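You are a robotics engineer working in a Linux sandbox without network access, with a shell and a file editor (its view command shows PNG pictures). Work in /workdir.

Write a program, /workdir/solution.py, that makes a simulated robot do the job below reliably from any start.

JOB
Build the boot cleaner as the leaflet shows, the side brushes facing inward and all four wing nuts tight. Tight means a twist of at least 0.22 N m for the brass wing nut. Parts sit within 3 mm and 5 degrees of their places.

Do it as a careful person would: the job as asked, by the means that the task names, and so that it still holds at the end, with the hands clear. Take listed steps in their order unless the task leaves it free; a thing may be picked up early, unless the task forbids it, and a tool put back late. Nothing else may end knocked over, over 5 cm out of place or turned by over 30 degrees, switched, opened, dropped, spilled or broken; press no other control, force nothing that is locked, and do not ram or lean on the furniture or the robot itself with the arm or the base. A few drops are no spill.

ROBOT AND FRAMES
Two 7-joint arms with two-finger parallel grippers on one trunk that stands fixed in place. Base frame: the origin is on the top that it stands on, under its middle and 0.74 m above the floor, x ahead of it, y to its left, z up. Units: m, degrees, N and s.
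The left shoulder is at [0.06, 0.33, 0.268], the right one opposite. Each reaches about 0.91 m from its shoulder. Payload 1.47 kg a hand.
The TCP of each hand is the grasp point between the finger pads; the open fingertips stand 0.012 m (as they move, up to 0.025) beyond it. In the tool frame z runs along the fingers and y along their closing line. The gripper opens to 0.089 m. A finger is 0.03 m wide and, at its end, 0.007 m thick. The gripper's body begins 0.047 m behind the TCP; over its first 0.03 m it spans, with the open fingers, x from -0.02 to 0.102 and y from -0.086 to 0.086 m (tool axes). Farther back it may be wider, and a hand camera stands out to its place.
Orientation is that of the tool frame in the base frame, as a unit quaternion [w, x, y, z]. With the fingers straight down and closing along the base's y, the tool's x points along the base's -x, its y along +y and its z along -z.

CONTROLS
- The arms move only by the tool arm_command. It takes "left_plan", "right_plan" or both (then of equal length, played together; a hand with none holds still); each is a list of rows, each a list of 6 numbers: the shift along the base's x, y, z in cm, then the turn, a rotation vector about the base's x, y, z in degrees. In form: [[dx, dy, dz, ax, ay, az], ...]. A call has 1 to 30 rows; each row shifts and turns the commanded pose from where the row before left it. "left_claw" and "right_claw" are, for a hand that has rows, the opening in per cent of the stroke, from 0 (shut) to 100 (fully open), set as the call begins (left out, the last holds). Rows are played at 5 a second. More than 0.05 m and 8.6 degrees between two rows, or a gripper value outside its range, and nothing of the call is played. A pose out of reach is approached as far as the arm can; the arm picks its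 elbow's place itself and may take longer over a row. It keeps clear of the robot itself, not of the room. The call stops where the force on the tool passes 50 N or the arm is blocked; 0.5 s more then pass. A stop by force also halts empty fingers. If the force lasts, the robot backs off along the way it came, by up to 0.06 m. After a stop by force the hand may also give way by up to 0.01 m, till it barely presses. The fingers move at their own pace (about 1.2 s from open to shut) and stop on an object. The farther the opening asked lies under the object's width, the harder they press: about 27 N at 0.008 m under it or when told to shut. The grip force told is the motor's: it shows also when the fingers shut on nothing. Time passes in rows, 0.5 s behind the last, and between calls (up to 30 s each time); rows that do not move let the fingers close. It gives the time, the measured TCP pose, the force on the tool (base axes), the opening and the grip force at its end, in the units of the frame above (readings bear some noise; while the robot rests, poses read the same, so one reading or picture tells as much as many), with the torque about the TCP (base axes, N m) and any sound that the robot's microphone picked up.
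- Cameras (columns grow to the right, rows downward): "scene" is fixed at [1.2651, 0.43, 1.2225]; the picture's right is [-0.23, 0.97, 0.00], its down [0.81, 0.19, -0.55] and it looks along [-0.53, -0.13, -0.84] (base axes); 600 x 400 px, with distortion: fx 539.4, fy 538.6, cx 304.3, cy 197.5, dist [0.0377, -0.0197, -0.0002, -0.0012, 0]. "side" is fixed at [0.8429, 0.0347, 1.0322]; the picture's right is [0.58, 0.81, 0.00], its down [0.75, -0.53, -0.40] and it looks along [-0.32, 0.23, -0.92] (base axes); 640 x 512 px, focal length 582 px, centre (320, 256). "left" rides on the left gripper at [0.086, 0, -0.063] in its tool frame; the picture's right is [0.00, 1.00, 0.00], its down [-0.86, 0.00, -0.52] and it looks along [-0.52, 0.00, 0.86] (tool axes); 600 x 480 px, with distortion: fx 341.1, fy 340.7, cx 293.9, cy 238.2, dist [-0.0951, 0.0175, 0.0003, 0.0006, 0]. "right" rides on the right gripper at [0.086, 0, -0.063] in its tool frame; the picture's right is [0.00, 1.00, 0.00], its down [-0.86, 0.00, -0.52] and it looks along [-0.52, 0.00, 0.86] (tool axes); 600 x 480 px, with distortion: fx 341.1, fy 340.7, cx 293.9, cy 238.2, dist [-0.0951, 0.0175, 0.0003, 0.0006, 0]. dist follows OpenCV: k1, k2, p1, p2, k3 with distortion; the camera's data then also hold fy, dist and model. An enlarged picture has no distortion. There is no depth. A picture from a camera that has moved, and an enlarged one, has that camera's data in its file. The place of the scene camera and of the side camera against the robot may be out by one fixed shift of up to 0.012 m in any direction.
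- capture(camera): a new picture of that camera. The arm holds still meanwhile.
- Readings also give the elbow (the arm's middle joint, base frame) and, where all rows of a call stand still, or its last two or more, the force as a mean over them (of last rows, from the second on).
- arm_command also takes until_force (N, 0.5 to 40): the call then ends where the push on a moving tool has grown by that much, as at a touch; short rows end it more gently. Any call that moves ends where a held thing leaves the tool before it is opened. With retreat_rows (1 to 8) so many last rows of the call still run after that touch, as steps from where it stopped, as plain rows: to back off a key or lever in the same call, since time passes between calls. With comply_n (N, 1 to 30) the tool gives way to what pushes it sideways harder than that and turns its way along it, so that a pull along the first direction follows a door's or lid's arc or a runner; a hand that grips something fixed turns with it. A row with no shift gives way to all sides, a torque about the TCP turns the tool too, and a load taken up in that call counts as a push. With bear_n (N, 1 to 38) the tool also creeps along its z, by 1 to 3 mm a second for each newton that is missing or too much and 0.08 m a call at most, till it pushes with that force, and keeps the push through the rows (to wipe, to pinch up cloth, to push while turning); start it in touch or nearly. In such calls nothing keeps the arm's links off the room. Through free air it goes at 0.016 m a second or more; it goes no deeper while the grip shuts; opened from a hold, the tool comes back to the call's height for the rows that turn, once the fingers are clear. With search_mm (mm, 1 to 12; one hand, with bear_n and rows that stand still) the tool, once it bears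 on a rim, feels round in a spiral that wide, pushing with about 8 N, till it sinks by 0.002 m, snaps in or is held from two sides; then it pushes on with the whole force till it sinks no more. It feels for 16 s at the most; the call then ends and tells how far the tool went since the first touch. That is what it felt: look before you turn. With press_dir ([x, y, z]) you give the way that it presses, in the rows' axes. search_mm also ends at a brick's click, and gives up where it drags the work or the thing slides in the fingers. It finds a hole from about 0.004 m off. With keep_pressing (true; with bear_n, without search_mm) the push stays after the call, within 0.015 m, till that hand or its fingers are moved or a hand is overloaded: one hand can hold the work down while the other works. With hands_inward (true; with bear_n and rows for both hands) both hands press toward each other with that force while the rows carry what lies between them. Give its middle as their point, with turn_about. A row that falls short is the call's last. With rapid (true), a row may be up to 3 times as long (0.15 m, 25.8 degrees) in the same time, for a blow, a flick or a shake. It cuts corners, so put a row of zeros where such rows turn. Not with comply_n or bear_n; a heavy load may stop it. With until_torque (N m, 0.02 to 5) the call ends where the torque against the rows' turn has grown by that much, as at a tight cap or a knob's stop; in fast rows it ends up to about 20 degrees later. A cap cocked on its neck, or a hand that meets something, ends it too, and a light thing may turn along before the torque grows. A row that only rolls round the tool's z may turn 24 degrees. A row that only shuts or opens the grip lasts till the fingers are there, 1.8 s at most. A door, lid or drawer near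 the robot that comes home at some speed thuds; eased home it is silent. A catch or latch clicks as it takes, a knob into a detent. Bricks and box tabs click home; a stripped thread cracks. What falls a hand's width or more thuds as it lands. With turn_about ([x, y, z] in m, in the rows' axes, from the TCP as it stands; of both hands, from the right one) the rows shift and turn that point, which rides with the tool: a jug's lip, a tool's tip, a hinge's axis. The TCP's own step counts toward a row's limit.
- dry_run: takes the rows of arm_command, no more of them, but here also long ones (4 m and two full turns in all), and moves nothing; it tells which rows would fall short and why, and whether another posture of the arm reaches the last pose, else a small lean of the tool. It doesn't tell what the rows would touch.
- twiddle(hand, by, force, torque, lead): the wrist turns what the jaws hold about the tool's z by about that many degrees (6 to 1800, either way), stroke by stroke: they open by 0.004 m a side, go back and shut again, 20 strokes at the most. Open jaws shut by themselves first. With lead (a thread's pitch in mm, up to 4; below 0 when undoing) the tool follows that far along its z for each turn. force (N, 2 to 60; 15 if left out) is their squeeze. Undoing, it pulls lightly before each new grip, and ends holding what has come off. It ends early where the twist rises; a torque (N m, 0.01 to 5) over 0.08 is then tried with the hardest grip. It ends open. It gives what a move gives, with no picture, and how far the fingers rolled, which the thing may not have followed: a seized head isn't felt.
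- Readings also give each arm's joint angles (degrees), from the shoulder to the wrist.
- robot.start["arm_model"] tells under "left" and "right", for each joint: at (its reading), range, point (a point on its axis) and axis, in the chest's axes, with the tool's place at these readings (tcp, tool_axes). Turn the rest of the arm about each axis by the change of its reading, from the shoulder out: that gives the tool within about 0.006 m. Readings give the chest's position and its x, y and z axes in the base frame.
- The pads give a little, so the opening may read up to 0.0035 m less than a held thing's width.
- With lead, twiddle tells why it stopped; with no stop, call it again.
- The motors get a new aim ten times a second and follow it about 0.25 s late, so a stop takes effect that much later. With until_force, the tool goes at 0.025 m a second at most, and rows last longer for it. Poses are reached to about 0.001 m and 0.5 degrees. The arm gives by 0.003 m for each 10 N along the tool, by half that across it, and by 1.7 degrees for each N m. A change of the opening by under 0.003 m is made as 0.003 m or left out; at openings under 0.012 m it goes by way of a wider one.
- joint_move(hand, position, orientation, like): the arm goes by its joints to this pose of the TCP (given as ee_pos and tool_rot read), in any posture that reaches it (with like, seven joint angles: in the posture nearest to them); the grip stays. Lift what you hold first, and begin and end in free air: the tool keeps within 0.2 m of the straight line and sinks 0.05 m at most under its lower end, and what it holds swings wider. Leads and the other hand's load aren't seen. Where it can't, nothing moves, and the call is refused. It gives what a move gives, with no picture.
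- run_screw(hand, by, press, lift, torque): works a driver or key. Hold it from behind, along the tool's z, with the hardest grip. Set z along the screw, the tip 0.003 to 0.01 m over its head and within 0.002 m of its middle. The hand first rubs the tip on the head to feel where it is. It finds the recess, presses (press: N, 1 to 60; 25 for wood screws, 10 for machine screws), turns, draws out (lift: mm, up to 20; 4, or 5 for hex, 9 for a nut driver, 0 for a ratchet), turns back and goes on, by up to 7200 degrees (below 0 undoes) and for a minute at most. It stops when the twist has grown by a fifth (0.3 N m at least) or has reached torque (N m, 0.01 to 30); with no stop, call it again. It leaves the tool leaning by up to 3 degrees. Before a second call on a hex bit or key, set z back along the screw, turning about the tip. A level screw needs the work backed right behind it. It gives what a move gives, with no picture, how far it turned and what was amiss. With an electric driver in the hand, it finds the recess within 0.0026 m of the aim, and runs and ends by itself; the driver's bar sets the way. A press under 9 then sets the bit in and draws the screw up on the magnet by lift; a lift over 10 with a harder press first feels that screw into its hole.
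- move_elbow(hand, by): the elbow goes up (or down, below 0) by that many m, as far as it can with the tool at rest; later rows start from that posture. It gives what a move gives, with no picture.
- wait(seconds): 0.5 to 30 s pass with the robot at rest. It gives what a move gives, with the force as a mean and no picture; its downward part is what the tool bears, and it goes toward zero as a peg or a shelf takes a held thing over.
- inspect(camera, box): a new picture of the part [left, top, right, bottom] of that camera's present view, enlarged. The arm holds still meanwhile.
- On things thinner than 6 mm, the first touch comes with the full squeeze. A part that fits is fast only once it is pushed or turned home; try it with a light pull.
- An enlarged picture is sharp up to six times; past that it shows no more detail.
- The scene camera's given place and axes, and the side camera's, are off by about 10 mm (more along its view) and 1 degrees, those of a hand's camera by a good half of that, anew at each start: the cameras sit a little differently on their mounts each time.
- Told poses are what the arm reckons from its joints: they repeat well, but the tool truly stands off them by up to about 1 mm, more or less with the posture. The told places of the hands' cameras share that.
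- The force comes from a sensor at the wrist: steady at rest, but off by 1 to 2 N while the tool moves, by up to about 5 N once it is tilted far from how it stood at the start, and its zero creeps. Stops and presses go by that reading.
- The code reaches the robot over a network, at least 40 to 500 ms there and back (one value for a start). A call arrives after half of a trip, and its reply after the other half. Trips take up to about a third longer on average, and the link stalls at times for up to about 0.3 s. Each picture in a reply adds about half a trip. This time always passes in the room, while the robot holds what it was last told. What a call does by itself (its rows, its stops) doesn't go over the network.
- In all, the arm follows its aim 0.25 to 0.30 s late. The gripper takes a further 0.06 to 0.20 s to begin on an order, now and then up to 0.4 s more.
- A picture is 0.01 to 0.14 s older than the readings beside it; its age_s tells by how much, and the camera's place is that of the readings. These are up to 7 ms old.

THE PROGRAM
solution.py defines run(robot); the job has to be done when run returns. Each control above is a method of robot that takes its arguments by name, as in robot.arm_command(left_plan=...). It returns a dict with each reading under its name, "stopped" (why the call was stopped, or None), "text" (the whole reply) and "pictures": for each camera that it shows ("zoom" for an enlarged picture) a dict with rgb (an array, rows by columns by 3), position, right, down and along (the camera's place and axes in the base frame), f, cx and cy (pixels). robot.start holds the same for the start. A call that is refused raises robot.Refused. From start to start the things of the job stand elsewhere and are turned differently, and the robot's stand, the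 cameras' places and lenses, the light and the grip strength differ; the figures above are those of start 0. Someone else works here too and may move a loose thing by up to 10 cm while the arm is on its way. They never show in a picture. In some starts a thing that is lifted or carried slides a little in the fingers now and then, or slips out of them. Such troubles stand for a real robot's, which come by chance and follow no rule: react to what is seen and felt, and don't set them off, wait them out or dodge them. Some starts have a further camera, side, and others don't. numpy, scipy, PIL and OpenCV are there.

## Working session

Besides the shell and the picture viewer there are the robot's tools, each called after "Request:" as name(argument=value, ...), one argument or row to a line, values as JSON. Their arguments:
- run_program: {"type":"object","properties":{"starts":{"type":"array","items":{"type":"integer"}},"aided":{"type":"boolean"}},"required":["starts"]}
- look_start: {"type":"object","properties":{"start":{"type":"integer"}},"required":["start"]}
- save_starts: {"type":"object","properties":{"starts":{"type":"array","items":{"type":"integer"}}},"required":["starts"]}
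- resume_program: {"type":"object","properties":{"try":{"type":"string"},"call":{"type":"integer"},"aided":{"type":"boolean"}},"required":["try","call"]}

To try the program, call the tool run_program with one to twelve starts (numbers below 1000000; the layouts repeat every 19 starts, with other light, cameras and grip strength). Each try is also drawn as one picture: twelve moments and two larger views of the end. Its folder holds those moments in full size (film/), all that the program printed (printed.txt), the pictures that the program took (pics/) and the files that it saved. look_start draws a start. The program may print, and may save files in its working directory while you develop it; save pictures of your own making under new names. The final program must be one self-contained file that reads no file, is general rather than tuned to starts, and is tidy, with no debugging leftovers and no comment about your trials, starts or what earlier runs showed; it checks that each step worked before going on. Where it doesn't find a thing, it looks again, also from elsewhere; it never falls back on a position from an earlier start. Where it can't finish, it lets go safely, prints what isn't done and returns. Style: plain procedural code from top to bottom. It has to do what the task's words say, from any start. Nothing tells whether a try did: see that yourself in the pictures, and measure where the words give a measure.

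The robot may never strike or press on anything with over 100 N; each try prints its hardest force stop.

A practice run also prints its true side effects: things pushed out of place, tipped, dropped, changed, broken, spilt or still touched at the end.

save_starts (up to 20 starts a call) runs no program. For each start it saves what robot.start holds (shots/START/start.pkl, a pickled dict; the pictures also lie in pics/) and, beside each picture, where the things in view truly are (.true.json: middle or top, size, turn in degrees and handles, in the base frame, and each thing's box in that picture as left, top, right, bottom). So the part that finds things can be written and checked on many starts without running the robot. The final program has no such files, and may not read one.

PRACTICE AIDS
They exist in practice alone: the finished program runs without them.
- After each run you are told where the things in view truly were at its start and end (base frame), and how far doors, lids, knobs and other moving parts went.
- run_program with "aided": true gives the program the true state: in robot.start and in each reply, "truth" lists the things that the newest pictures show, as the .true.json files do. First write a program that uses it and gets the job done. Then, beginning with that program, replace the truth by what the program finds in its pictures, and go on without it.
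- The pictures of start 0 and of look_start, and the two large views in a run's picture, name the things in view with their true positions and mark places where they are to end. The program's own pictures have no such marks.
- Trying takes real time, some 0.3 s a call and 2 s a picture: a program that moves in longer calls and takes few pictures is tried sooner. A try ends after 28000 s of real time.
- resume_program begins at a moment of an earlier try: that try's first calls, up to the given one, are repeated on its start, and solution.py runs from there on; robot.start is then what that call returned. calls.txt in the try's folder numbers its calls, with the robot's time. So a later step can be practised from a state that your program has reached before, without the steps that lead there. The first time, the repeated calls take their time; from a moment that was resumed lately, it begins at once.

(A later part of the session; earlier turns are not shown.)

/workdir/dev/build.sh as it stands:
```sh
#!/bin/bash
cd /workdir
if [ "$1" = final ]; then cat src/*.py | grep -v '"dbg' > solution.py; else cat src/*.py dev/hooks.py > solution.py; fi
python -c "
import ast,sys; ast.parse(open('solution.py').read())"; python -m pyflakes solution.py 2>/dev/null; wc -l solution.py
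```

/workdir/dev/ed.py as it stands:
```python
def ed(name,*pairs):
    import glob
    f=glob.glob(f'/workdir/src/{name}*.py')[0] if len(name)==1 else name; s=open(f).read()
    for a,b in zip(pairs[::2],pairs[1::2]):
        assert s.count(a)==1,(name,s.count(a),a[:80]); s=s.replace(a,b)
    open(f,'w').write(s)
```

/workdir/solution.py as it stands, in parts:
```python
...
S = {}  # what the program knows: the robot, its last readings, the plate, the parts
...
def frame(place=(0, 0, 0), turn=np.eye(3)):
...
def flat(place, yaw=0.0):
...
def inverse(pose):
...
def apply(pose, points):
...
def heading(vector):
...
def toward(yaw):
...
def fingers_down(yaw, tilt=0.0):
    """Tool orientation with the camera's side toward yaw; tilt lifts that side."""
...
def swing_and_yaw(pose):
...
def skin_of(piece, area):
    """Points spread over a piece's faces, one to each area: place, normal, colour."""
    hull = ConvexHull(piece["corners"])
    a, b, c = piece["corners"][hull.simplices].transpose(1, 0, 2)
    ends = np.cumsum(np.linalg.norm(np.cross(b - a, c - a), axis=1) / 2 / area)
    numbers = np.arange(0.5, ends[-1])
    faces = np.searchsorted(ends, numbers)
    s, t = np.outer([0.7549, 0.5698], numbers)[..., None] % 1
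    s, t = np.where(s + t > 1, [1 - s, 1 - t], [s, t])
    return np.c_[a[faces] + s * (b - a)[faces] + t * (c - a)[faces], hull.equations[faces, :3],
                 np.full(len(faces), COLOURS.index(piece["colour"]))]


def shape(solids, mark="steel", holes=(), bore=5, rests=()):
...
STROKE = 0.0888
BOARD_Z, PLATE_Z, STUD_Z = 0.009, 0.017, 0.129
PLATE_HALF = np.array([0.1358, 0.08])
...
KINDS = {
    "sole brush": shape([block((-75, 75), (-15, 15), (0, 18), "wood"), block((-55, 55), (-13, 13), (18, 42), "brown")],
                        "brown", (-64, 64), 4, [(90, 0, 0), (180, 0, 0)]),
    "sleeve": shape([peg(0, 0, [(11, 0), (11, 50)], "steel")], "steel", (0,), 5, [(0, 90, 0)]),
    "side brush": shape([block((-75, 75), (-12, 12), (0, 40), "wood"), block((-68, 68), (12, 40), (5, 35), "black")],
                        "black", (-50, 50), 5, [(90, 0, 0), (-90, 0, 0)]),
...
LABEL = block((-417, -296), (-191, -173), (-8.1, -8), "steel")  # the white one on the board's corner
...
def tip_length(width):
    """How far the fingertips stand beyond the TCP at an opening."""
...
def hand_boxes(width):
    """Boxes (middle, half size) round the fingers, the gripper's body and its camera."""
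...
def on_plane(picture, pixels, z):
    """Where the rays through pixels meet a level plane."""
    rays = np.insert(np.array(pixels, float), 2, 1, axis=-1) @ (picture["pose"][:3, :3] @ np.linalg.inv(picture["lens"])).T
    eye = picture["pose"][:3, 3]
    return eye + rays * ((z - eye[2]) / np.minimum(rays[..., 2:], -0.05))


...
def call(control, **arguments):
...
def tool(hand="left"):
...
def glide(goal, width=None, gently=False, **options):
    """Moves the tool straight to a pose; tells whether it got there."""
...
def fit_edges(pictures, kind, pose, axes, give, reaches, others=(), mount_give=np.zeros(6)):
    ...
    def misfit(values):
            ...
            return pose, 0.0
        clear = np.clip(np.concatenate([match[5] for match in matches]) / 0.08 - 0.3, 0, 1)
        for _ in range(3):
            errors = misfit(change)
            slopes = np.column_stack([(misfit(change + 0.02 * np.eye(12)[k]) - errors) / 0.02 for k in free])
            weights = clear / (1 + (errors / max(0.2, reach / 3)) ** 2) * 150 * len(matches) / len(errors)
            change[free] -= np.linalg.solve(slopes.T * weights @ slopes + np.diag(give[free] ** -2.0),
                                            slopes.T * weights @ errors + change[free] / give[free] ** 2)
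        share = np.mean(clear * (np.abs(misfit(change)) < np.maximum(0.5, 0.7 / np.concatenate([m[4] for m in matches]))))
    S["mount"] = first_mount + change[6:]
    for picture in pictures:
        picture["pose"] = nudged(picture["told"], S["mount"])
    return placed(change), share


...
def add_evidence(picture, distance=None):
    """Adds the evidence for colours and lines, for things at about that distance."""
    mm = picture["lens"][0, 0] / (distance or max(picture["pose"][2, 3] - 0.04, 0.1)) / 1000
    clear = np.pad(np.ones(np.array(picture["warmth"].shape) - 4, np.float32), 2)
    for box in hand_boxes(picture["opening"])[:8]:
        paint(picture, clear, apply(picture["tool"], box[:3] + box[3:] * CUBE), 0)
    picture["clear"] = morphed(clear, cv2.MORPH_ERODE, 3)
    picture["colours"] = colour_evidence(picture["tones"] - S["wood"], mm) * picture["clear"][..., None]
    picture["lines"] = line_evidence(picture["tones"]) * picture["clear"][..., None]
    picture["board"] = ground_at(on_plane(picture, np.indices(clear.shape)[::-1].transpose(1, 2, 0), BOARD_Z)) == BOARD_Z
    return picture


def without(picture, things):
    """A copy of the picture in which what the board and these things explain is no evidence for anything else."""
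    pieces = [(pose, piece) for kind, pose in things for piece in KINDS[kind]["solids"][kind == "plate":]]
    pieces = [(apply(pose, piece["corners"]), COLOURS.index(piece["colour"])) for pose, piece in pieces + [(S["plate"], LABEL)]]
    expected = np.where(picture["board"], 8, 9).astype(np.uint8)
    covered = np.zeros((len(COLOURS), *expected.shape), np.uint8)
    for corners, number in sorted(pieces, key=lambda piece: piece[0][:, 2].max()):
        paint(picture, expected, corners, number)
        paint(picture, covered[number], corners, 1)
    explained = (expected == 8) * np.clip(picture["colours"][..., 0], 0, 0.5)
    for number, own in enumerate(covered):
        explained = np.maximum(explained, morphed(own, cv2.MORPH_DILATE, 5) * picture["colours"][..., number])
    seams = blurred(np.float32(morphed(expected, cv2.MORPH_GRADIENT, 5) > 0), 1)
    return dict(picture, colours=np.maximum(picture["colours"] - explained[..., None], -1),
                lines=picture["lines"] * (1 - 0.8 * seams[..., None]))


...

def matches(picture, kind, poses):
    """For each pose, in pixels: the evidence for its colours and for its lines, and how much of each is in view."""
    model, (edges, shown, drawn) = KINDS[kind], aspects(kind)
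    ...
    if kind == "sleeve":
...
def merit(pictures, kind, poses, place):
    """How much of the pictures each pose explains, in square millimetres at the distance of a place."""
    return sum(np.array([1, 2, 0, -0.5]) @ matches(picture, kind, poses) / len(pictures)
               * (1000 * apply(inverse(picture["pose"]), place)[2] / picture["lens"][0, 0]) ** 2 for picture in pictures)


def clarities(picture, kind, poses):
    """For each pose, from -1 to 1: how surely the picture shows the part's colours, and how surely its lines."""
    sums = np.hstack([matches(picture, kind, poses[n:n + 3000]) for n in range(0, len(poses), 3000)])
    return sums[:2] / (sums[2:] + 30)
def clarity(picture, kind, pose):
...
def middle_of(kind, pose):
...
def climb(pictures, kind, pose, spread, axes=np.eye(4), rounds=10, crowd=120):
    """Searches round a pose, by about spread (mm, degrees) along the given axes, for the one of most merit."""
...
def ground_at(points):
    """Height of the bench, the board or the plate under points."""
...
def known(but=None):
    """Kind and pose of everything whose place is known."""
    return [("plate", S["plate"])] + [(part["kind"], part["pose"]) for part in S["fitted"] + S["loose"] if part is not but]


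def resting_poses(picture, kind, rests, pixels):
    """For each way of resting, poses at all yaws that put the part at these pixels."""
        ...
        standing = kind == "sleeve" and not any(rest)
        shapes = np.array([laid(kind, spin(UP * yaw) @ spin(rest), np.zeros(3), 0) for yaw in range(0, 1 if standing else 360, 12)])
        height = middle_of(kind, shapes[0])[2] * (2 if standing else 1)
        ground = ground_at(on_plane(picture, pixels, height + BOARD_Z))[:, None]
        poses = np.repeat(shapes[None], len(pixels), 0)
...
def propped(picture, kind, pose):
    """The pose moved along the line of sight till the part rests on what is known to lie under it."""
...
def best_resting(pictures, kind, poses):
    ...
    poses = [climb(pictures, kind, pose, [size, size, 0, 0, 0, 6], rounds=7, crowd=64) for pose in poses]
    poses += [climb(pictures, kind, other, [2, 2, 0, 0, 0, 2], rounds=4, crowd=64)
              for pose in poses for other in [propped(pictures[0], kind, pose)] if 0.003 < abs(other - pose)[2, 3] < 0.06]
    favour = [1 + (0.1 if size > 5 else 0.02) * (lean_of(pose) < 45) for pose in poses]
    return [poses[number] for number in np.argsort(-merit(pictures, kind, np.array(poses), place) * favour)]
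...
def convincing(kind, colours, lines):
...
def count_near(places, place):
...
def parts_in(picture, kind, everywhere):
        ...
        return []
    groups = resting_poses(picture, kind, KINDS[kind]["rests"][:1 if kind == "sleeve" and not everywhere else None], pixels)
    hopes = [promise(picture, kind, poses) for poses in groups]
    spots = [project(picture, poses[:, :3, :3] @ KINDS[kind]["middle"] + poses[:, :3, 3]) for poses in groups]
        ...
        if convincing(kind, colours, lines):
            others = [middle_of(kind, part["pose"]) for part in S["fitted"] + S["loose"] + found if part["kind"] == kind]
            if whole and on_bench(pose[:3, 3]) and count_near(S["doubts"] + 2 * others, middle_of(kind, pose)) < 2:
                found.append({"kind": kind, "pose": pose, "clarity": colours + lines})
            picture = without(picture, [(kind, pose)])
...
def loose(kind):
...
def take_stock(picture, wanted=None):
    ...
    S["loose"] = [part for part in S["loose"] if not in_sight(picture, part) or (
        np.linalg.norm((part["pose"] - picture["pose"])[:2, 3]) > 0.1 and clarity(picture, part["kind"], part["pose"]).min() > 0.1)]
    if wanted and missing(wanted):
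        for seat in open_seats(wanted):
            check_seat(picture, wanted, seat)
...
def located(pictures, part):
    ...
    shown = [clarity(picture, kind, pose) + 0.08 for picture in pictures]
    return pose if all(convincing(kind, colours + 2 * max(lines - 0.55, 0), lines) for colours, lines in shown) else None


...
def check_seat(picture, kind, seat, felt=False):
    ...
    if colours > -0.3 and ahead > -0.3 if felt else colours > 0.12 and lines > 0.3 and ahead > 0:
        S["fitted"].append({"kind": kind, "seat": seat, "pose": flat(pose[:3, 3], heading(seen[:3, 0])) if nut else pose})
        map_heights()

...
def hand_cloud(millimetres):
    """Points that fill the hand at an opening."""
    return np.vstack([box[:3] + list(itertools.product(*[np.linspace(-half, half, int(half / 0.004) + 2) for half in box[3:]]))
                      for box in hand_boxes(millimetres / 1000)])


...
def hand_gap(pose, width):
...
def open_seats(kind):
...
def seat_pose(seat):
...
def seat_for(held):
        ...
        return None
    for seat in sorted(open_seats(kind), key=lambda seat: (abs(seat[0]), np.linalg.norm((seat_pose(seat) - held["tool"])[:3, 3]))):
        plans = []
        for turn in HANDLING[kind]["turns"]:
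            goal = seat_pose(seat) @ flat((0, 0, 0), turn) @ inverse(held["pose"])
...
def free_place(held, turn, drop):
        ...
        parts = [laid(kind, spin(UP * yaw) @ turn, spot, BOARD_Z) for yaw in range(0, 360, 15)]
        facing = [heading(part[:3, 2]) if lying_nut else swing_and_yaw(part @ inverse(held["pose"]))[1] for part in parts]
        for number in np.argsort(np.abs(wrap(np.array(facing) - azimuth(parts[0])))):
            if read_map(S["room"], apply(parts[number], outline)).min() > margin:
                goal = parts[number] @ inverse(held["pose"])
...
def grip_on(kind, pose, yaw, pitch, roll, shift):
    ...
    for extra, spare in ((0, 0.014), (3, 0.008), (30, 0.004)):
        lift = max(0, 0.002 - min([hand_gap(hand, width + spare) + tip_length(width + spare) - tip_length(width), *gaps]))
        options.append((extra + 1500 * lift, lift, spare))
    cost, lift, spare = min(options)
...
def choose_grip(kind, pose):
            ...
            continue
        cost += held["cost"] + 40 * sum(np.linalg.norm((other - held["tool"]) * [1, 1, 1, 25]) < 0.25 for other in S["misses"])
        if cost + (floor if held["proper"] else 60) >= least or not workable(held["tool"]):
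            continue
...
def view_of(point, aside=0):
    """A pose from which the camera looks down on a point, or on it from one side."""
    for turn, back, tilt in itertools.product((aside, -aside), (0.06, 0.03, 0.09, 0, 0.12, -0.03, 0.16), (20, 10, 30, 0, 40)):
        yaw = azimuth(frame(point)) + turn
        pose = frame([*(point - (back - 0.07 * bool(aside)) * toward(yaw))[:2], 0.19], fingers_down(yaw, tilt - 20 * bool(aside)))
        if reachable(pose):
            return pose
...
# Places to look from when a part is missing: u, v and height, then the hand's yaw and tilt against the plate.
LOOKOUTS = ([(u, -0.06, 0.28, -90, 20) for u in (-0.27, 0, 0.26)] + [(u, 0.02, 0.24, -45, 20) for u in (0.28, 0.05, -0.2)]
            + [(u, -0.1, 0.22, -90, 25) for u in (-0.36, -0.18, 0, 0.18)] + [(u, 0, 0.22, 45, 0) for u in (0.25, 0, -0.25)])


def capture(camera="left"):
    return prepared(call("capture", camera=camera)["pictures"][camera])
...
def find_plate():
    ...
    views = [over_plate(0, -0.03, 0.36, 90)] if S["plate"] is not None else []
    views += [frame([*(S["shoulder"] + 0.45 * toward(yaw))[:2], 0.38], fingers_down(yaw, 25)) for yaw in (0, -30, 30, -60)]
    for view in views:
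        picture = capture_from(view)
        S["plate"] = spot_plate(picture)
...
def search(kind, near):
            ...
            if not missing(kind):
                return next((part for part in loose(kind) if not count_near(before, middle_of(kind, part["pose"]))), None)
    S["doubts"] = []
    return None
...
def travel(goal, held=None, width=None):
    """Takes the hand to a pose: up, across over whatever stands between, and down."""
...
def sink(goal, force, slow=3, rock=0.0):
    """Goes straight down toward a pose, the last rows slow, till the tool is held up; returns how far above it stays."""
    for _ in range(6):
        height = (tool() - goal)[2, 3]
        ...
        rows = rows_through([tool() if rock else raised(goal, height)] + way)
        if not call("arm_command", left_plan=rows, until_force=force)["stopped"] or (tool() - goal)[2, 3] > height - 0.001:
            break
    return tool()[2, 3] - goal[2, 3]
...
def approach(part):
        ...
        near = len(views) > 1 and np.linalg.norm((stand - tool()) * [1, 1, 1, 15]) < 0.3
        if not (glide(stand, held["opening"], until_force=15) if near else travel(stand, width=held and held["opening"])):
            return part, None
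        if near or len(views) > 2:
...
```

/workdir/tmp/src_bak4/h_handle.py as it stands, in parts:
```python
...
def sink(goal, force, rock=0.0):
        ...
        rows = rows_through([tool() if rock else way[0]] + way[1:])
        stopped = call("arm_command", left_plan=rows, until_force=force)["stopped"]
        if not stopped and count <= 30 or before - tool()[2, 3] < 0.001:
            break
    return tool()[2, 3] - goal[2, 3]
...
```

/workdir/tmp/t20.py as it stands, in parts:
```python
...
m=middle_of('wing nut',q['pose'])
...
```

```bash
cd /workdir/dev && python - <<'E'
from ed import ed
ed('b','BOARD_Z, PLATE_Z, STUD_Z = 0.009, 0.017, 0.129','BOARD_Z, PLATE_Z = 0.009, 0.017')
ed('c','''    rays = np.insert(np.array(pixels, float), 2, 1, axis=-1) @ (picture["pose"][:3, :3] @ np.linalg.inv(picture["lens"])).T
''','''    to_ray = picture["pose"][:3, :3] @ np.linalg.inv(picture["lens"])
    rays = np.insert(np.array(pixels, float), 2, 1, axis=-1) @ to_ray.T
''')
ed('e','''        share = np.mean(clear * (np.abs(misfit(change)) < np.maximum(0.5, 0.7 / np.concatenate([m[4] for m in matches]))))
''','''        tolerance = np.maximum(0.5, 0.7 / np.concatenate([match[4] for match in matches]))
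        share = np.mean(clear * (np.abs(misfit(change)) < tolerance))
''')
ed('f','def matches(picture','def evidence_for(picture',
'''    return sum(np.array([1, 2, 0, -0.5]) @ matches(picture, kind, poses) / len(pictures)
               * (1000 * apply(inverse(picture["pose"]), place)[2] / picture["lens"][0, 0]) ** 2 for picture in pictures)
''','''    return sum(np.array([1, 2, 0, -0.5]) @ evidence_for(picture, kind, poses) / len(pictures)
               * (1000 * apply(inverse(picture["pose"]), place)[2] / picture["lens"][0, 0]) ** 2
               for picture in pictures)
''','np.hstack([matches(picture','np.hstack([evidence_for(picture',
'''    picture["board"] = ground_at(on_plane(picture, np.indices(clear.shape)[::-1].transpose(1, 2, 0), BOARD_Z)) == BOARD_Z
''','''    pixels = np.indices(clear.shape)[::-1].transpose(1, 2, 0)
    picture["board"] = ground_at(on_plane(picture, pixels, BOARD_Z)) == BOARD_Z
''',
'''COLOURS.index(piece["colour"])) for pose, piece in pieces + [(S["plate"], LABEL)]]
''','''COLOURS.index(piece["colour"]))
              for pose, piece in pieces + [(S["plate"], LABEL)]]
''',
'''    return [("plate", S["plate"])] + [(part["kind"], part["pose"]) for part in S["fitted"] + S["loose"] if part is not but]
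''','''    parts = [(part["kind"], part["pose"]) for part in S["fitted"] + S["loose"] if part is not but]
    return [("plate", S["plate"])] + parts
''',
'''np.zeros(3), 0) for yaw in range(0, 1 if standing else 360, 12)])
''','''np.zeros(3), 0)
                           for yaw in range(0, 1 if standing else 360, 12)])
''',
'''    poses += [climb(pictures, kind, other, [2, 2, 0, 0, 0, 2], rounds=4, crowd=64)
              for pose in poses for other in [propped(pictures[0], kind, pose)] if 0.003 < abs(other - pose)[2, 3] < 0.06]
''','''    others = [propped(pictures[0], kind, pose) for pose in poses]
    poses += [climb(pictures, kind, other, [2, 2, 0, 0, 0, 2], rounds=4, crowd=64)
              for pose, other in zip(poses, others) if 0.003 < abs(other - pose)[2, 3] < 0.06]
''',
'''    groups = resting_poses(picture, kind, KINDS[kind]["rests"][:1 if kind == "sleeve" and not everywhere else None], pixels)
''','''    rests = KINDS[kind]["rests"][:1 if kind == "sleeve" and not everywhere else None]
    groups = resting_poses(picture, kind, rests, pixels)
''',
'''            others = [middle_of(kind, part["pose"]) for part in S["fitted"] + S["loose"] + found if part["kind"] == kind]
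''','''            others = [middle_of(kind, part["pose"])
                      for part in S["fitted"] + S["loose"] + found if part["kind"] == kind]
''',
'''[:2, 3]) > 0.1 and clarity(picture, part["kind"], part["pose"]).min() > 0.1)]
''','''[:2, 3]) > 0.1
        and clarity(picture, part["kind"], part["pose"]).min() > 0.1)]
''',
'''    return pose if all(convincing(kind, colours + 2 * max(lines - 0.55, 0), lines) for colours, lines in shown) else None
''','''    seen = all(convincing(kind, colours + 2 * max(lines - 0.55, 0), lines) for colours, lines in shown)
    return pose if seen else None
''',
'''        S["fitted"].append({"kind": kind, "seat": seat, "pose": flat(pose[:3, 3], heading(seen[:3, 0])) if nut else pose})
''','''        pose = flat(pose[:3, 3], heading(seen[:3, 0])) if nut else pose
        S["fitted"].append({"kind": kind, "seat": seat, "pose": pose})
''')
ed('g','''    return np.vstack([box[:3] + list(itertools.product(*[np.linspace(-half, half, int(half / 0.004) + 2) for half in box[3:]]))
                      for box in hand_boxes(millimetres / 1000)])
''','''    points = []
    for box in hand_boxes(millimetres / 1000):
        grids = [np.linspace(-half, half, int(half / 0.004) + 2) for half in box[3:]]
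        points.append(box[:3] + list(itertools.product(*grids)))
    return np.vstack(points)
''',
'''    for seat in sorted(open_seats(kind), key=lambda seat: (abs(seat[0]), np.linalg.norm((seat_pose(seat) - held["tool"])[:3, 3]))):
''','''    for seat in sorted(open_seats(kind),
                       key=lambda seat: (abs(seat[0]), np.linalg.norm((seat_pose(seat) - held["tool"])[:3, 3]))):
''',
'''swing_and_yaw(part @ inverse(held["pose"]))[1] for part in parts]
''','''swing_and_yaw(part @ inverse(held["pose"]))[1]
                  for part in parts]
''',
'''        lift = max(0, 0.002 - min([hand_gap(hand, width + spare) + tip_length(width + spare) - tip_length(width), *gaps]))
''','''        gap = hand_gap(hand, width + spare) + tip_length(width + spare) - tip_length(width)
        lift = max(0, 0.002 - min([gap, *gaps]))
''',
'''        cost += held["cost"] + 40 * sum(np.linalg.norm((other - held["tool"]) * [1, 1, 1, 25]) < 0.25 for other in S["misses"])
''','''        misses = sum(np.linalg.norm((other - held["tool"]) * [1, 1, 1, 25]) < 0.25 for other in S["misses"])
        cost += held["cost"] + 40 * misses
''',
'''    for turn, back, tilt in itertools.product((aside, -aside), (0.06, 0.03, 0.09, 0, 0.12, -0.03, 0.16), (20, 10, 30, 0, 40)):
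''','''    backs, tilts = (0.06, 0.03, 0.09, 0, 0.12, -0.03, 0.16), (20, 10, 30, 0, 40)
    for turn, back, tilt in itertools.product((aside, -aside), backs, tilts):
''',
'''        pose = frame([*(point - (back - 0.07 * bool(aside)) * toward(yaw))[:2], 0.19], fingers_down(yaw, tilt - 20 * bool(aside)))
''','''        place = point - (back - 0.07 * bool(aside)) * toward(yaw)
        pose = frame([*place[:2], 0.19], fingers_down(yaw, tilt - 20 * bool(aside)))
''')
ed('h','''LOOKOUTS = ([(u, -0.06, 0.28, -90, 20) for u in (-0.27, 0, 0.26)] + [(u, 0.02, 0.24, -45, 20) for u in (0.28, 0.05, -0.2)]
            + [(u, -0.1, 0.22, -90, 25) for u in (-0.36, -0.18, 0, 0.18)] + [(u, 0, 0.22, 45, 0) for u in (0.25, 0, -0.25)])
''','''LOOKOUTS = ([(u, -0.06, 0.28, -90, 20) for u in (-0.27, 0, 0.26)]
            + [(u, 0.02, 0.24, -45, 20) for u in (0.28, 0.05, -0.2)]
            + [(u, -0.1, 0.22, -90, 25) for u in (-0.36, -0.18, 0, 0.18)]
            + [(u, 0, 0.22, 45, 0) for u in (0.25, 0, -0.25)])
''',
'''fingers_down(yaw, 25)) for yaw in (0, -30, 30, -60)]
''','''fingers_down(yaw, 25))
              for yaw in (0, -30, 30, -60)]
''',
'''                return next((part for part in loose(kind) if not count_near(before, middle_of(kind, part["pose"]))), None)
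''','''                fresh = (part for part in loose(kind) if not count_near(before, middle_of(kind, part["pose"])))
                return next(fresh, None)
''',
'''    """Goes straight down toward a pose, the last rows slow, till the tool is held up; returns how far above it stays."""
''','''    """Goes straight down toward a pose, the last rows slow, till the tool is held up; returns the height left."""
''',
'''        if not call("arm_command", left_plan=rows, until_force=force)["stopped"] or (tool() - goal)[2, 3] > height - 0.001:
''','''        stopped = call("arm_command", left_plan=rows, until_force=force)["stopped"]
        if not stopped or (tool() - goal)[2, 3] > height - 0.001:
''',
'''        if not (glide(stand, held["opening"], until_force=15) if near else travel(stand, width=held and held["opening"])):
''','''        width = held["opening"] if held else None
        if not (glide(stand, width, until_force=15) if near else travel(stand, width=width)):
''')
E
cd /workdir && dev/build.sh final && awk 'length>120' solution.py | wc -l; cd dev; OMP_NUM_THREADS=1 python ../tmp/t20.py | head -6; cd ..; dev/build.sh
```

```text
1629 solution.py
0
027_start143 729 [ 305.8 -134.5    0.9] 90 pitch 30 w 40.4 proper True tip [-7.2  0.  20.7] right [] st 60
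027_start143 867 [ 309.4 -131.7    0.9] 90 pitch 30 w 40.4 proper True tip [-7.2  0.  20.7] right [] st 60
027_start143 886 [ 314.1 -129.3    0.9] 90 pitch 30 w 40.4 proper True tip [-7.2  0.  20.7] right [] st 61
027_start134 686 [-200.4 -120.1    1.1] 89 pitch 0 w 36.7 proper True tip [ 0.   0.  16.9] right [22] st 19
027_start141 505 [  66.6 -193.1    0.1] 90 pitch 0 w 40.4 proper True tip [ 0.  -0.  17.7] right [22] st 48
027_start141 505 [ 225.  -193.1    0.1] 90 pitch 30 w 40.4 proper True tip [-7.6  0.  21.4] right [] st 57
1708 solution.py
```

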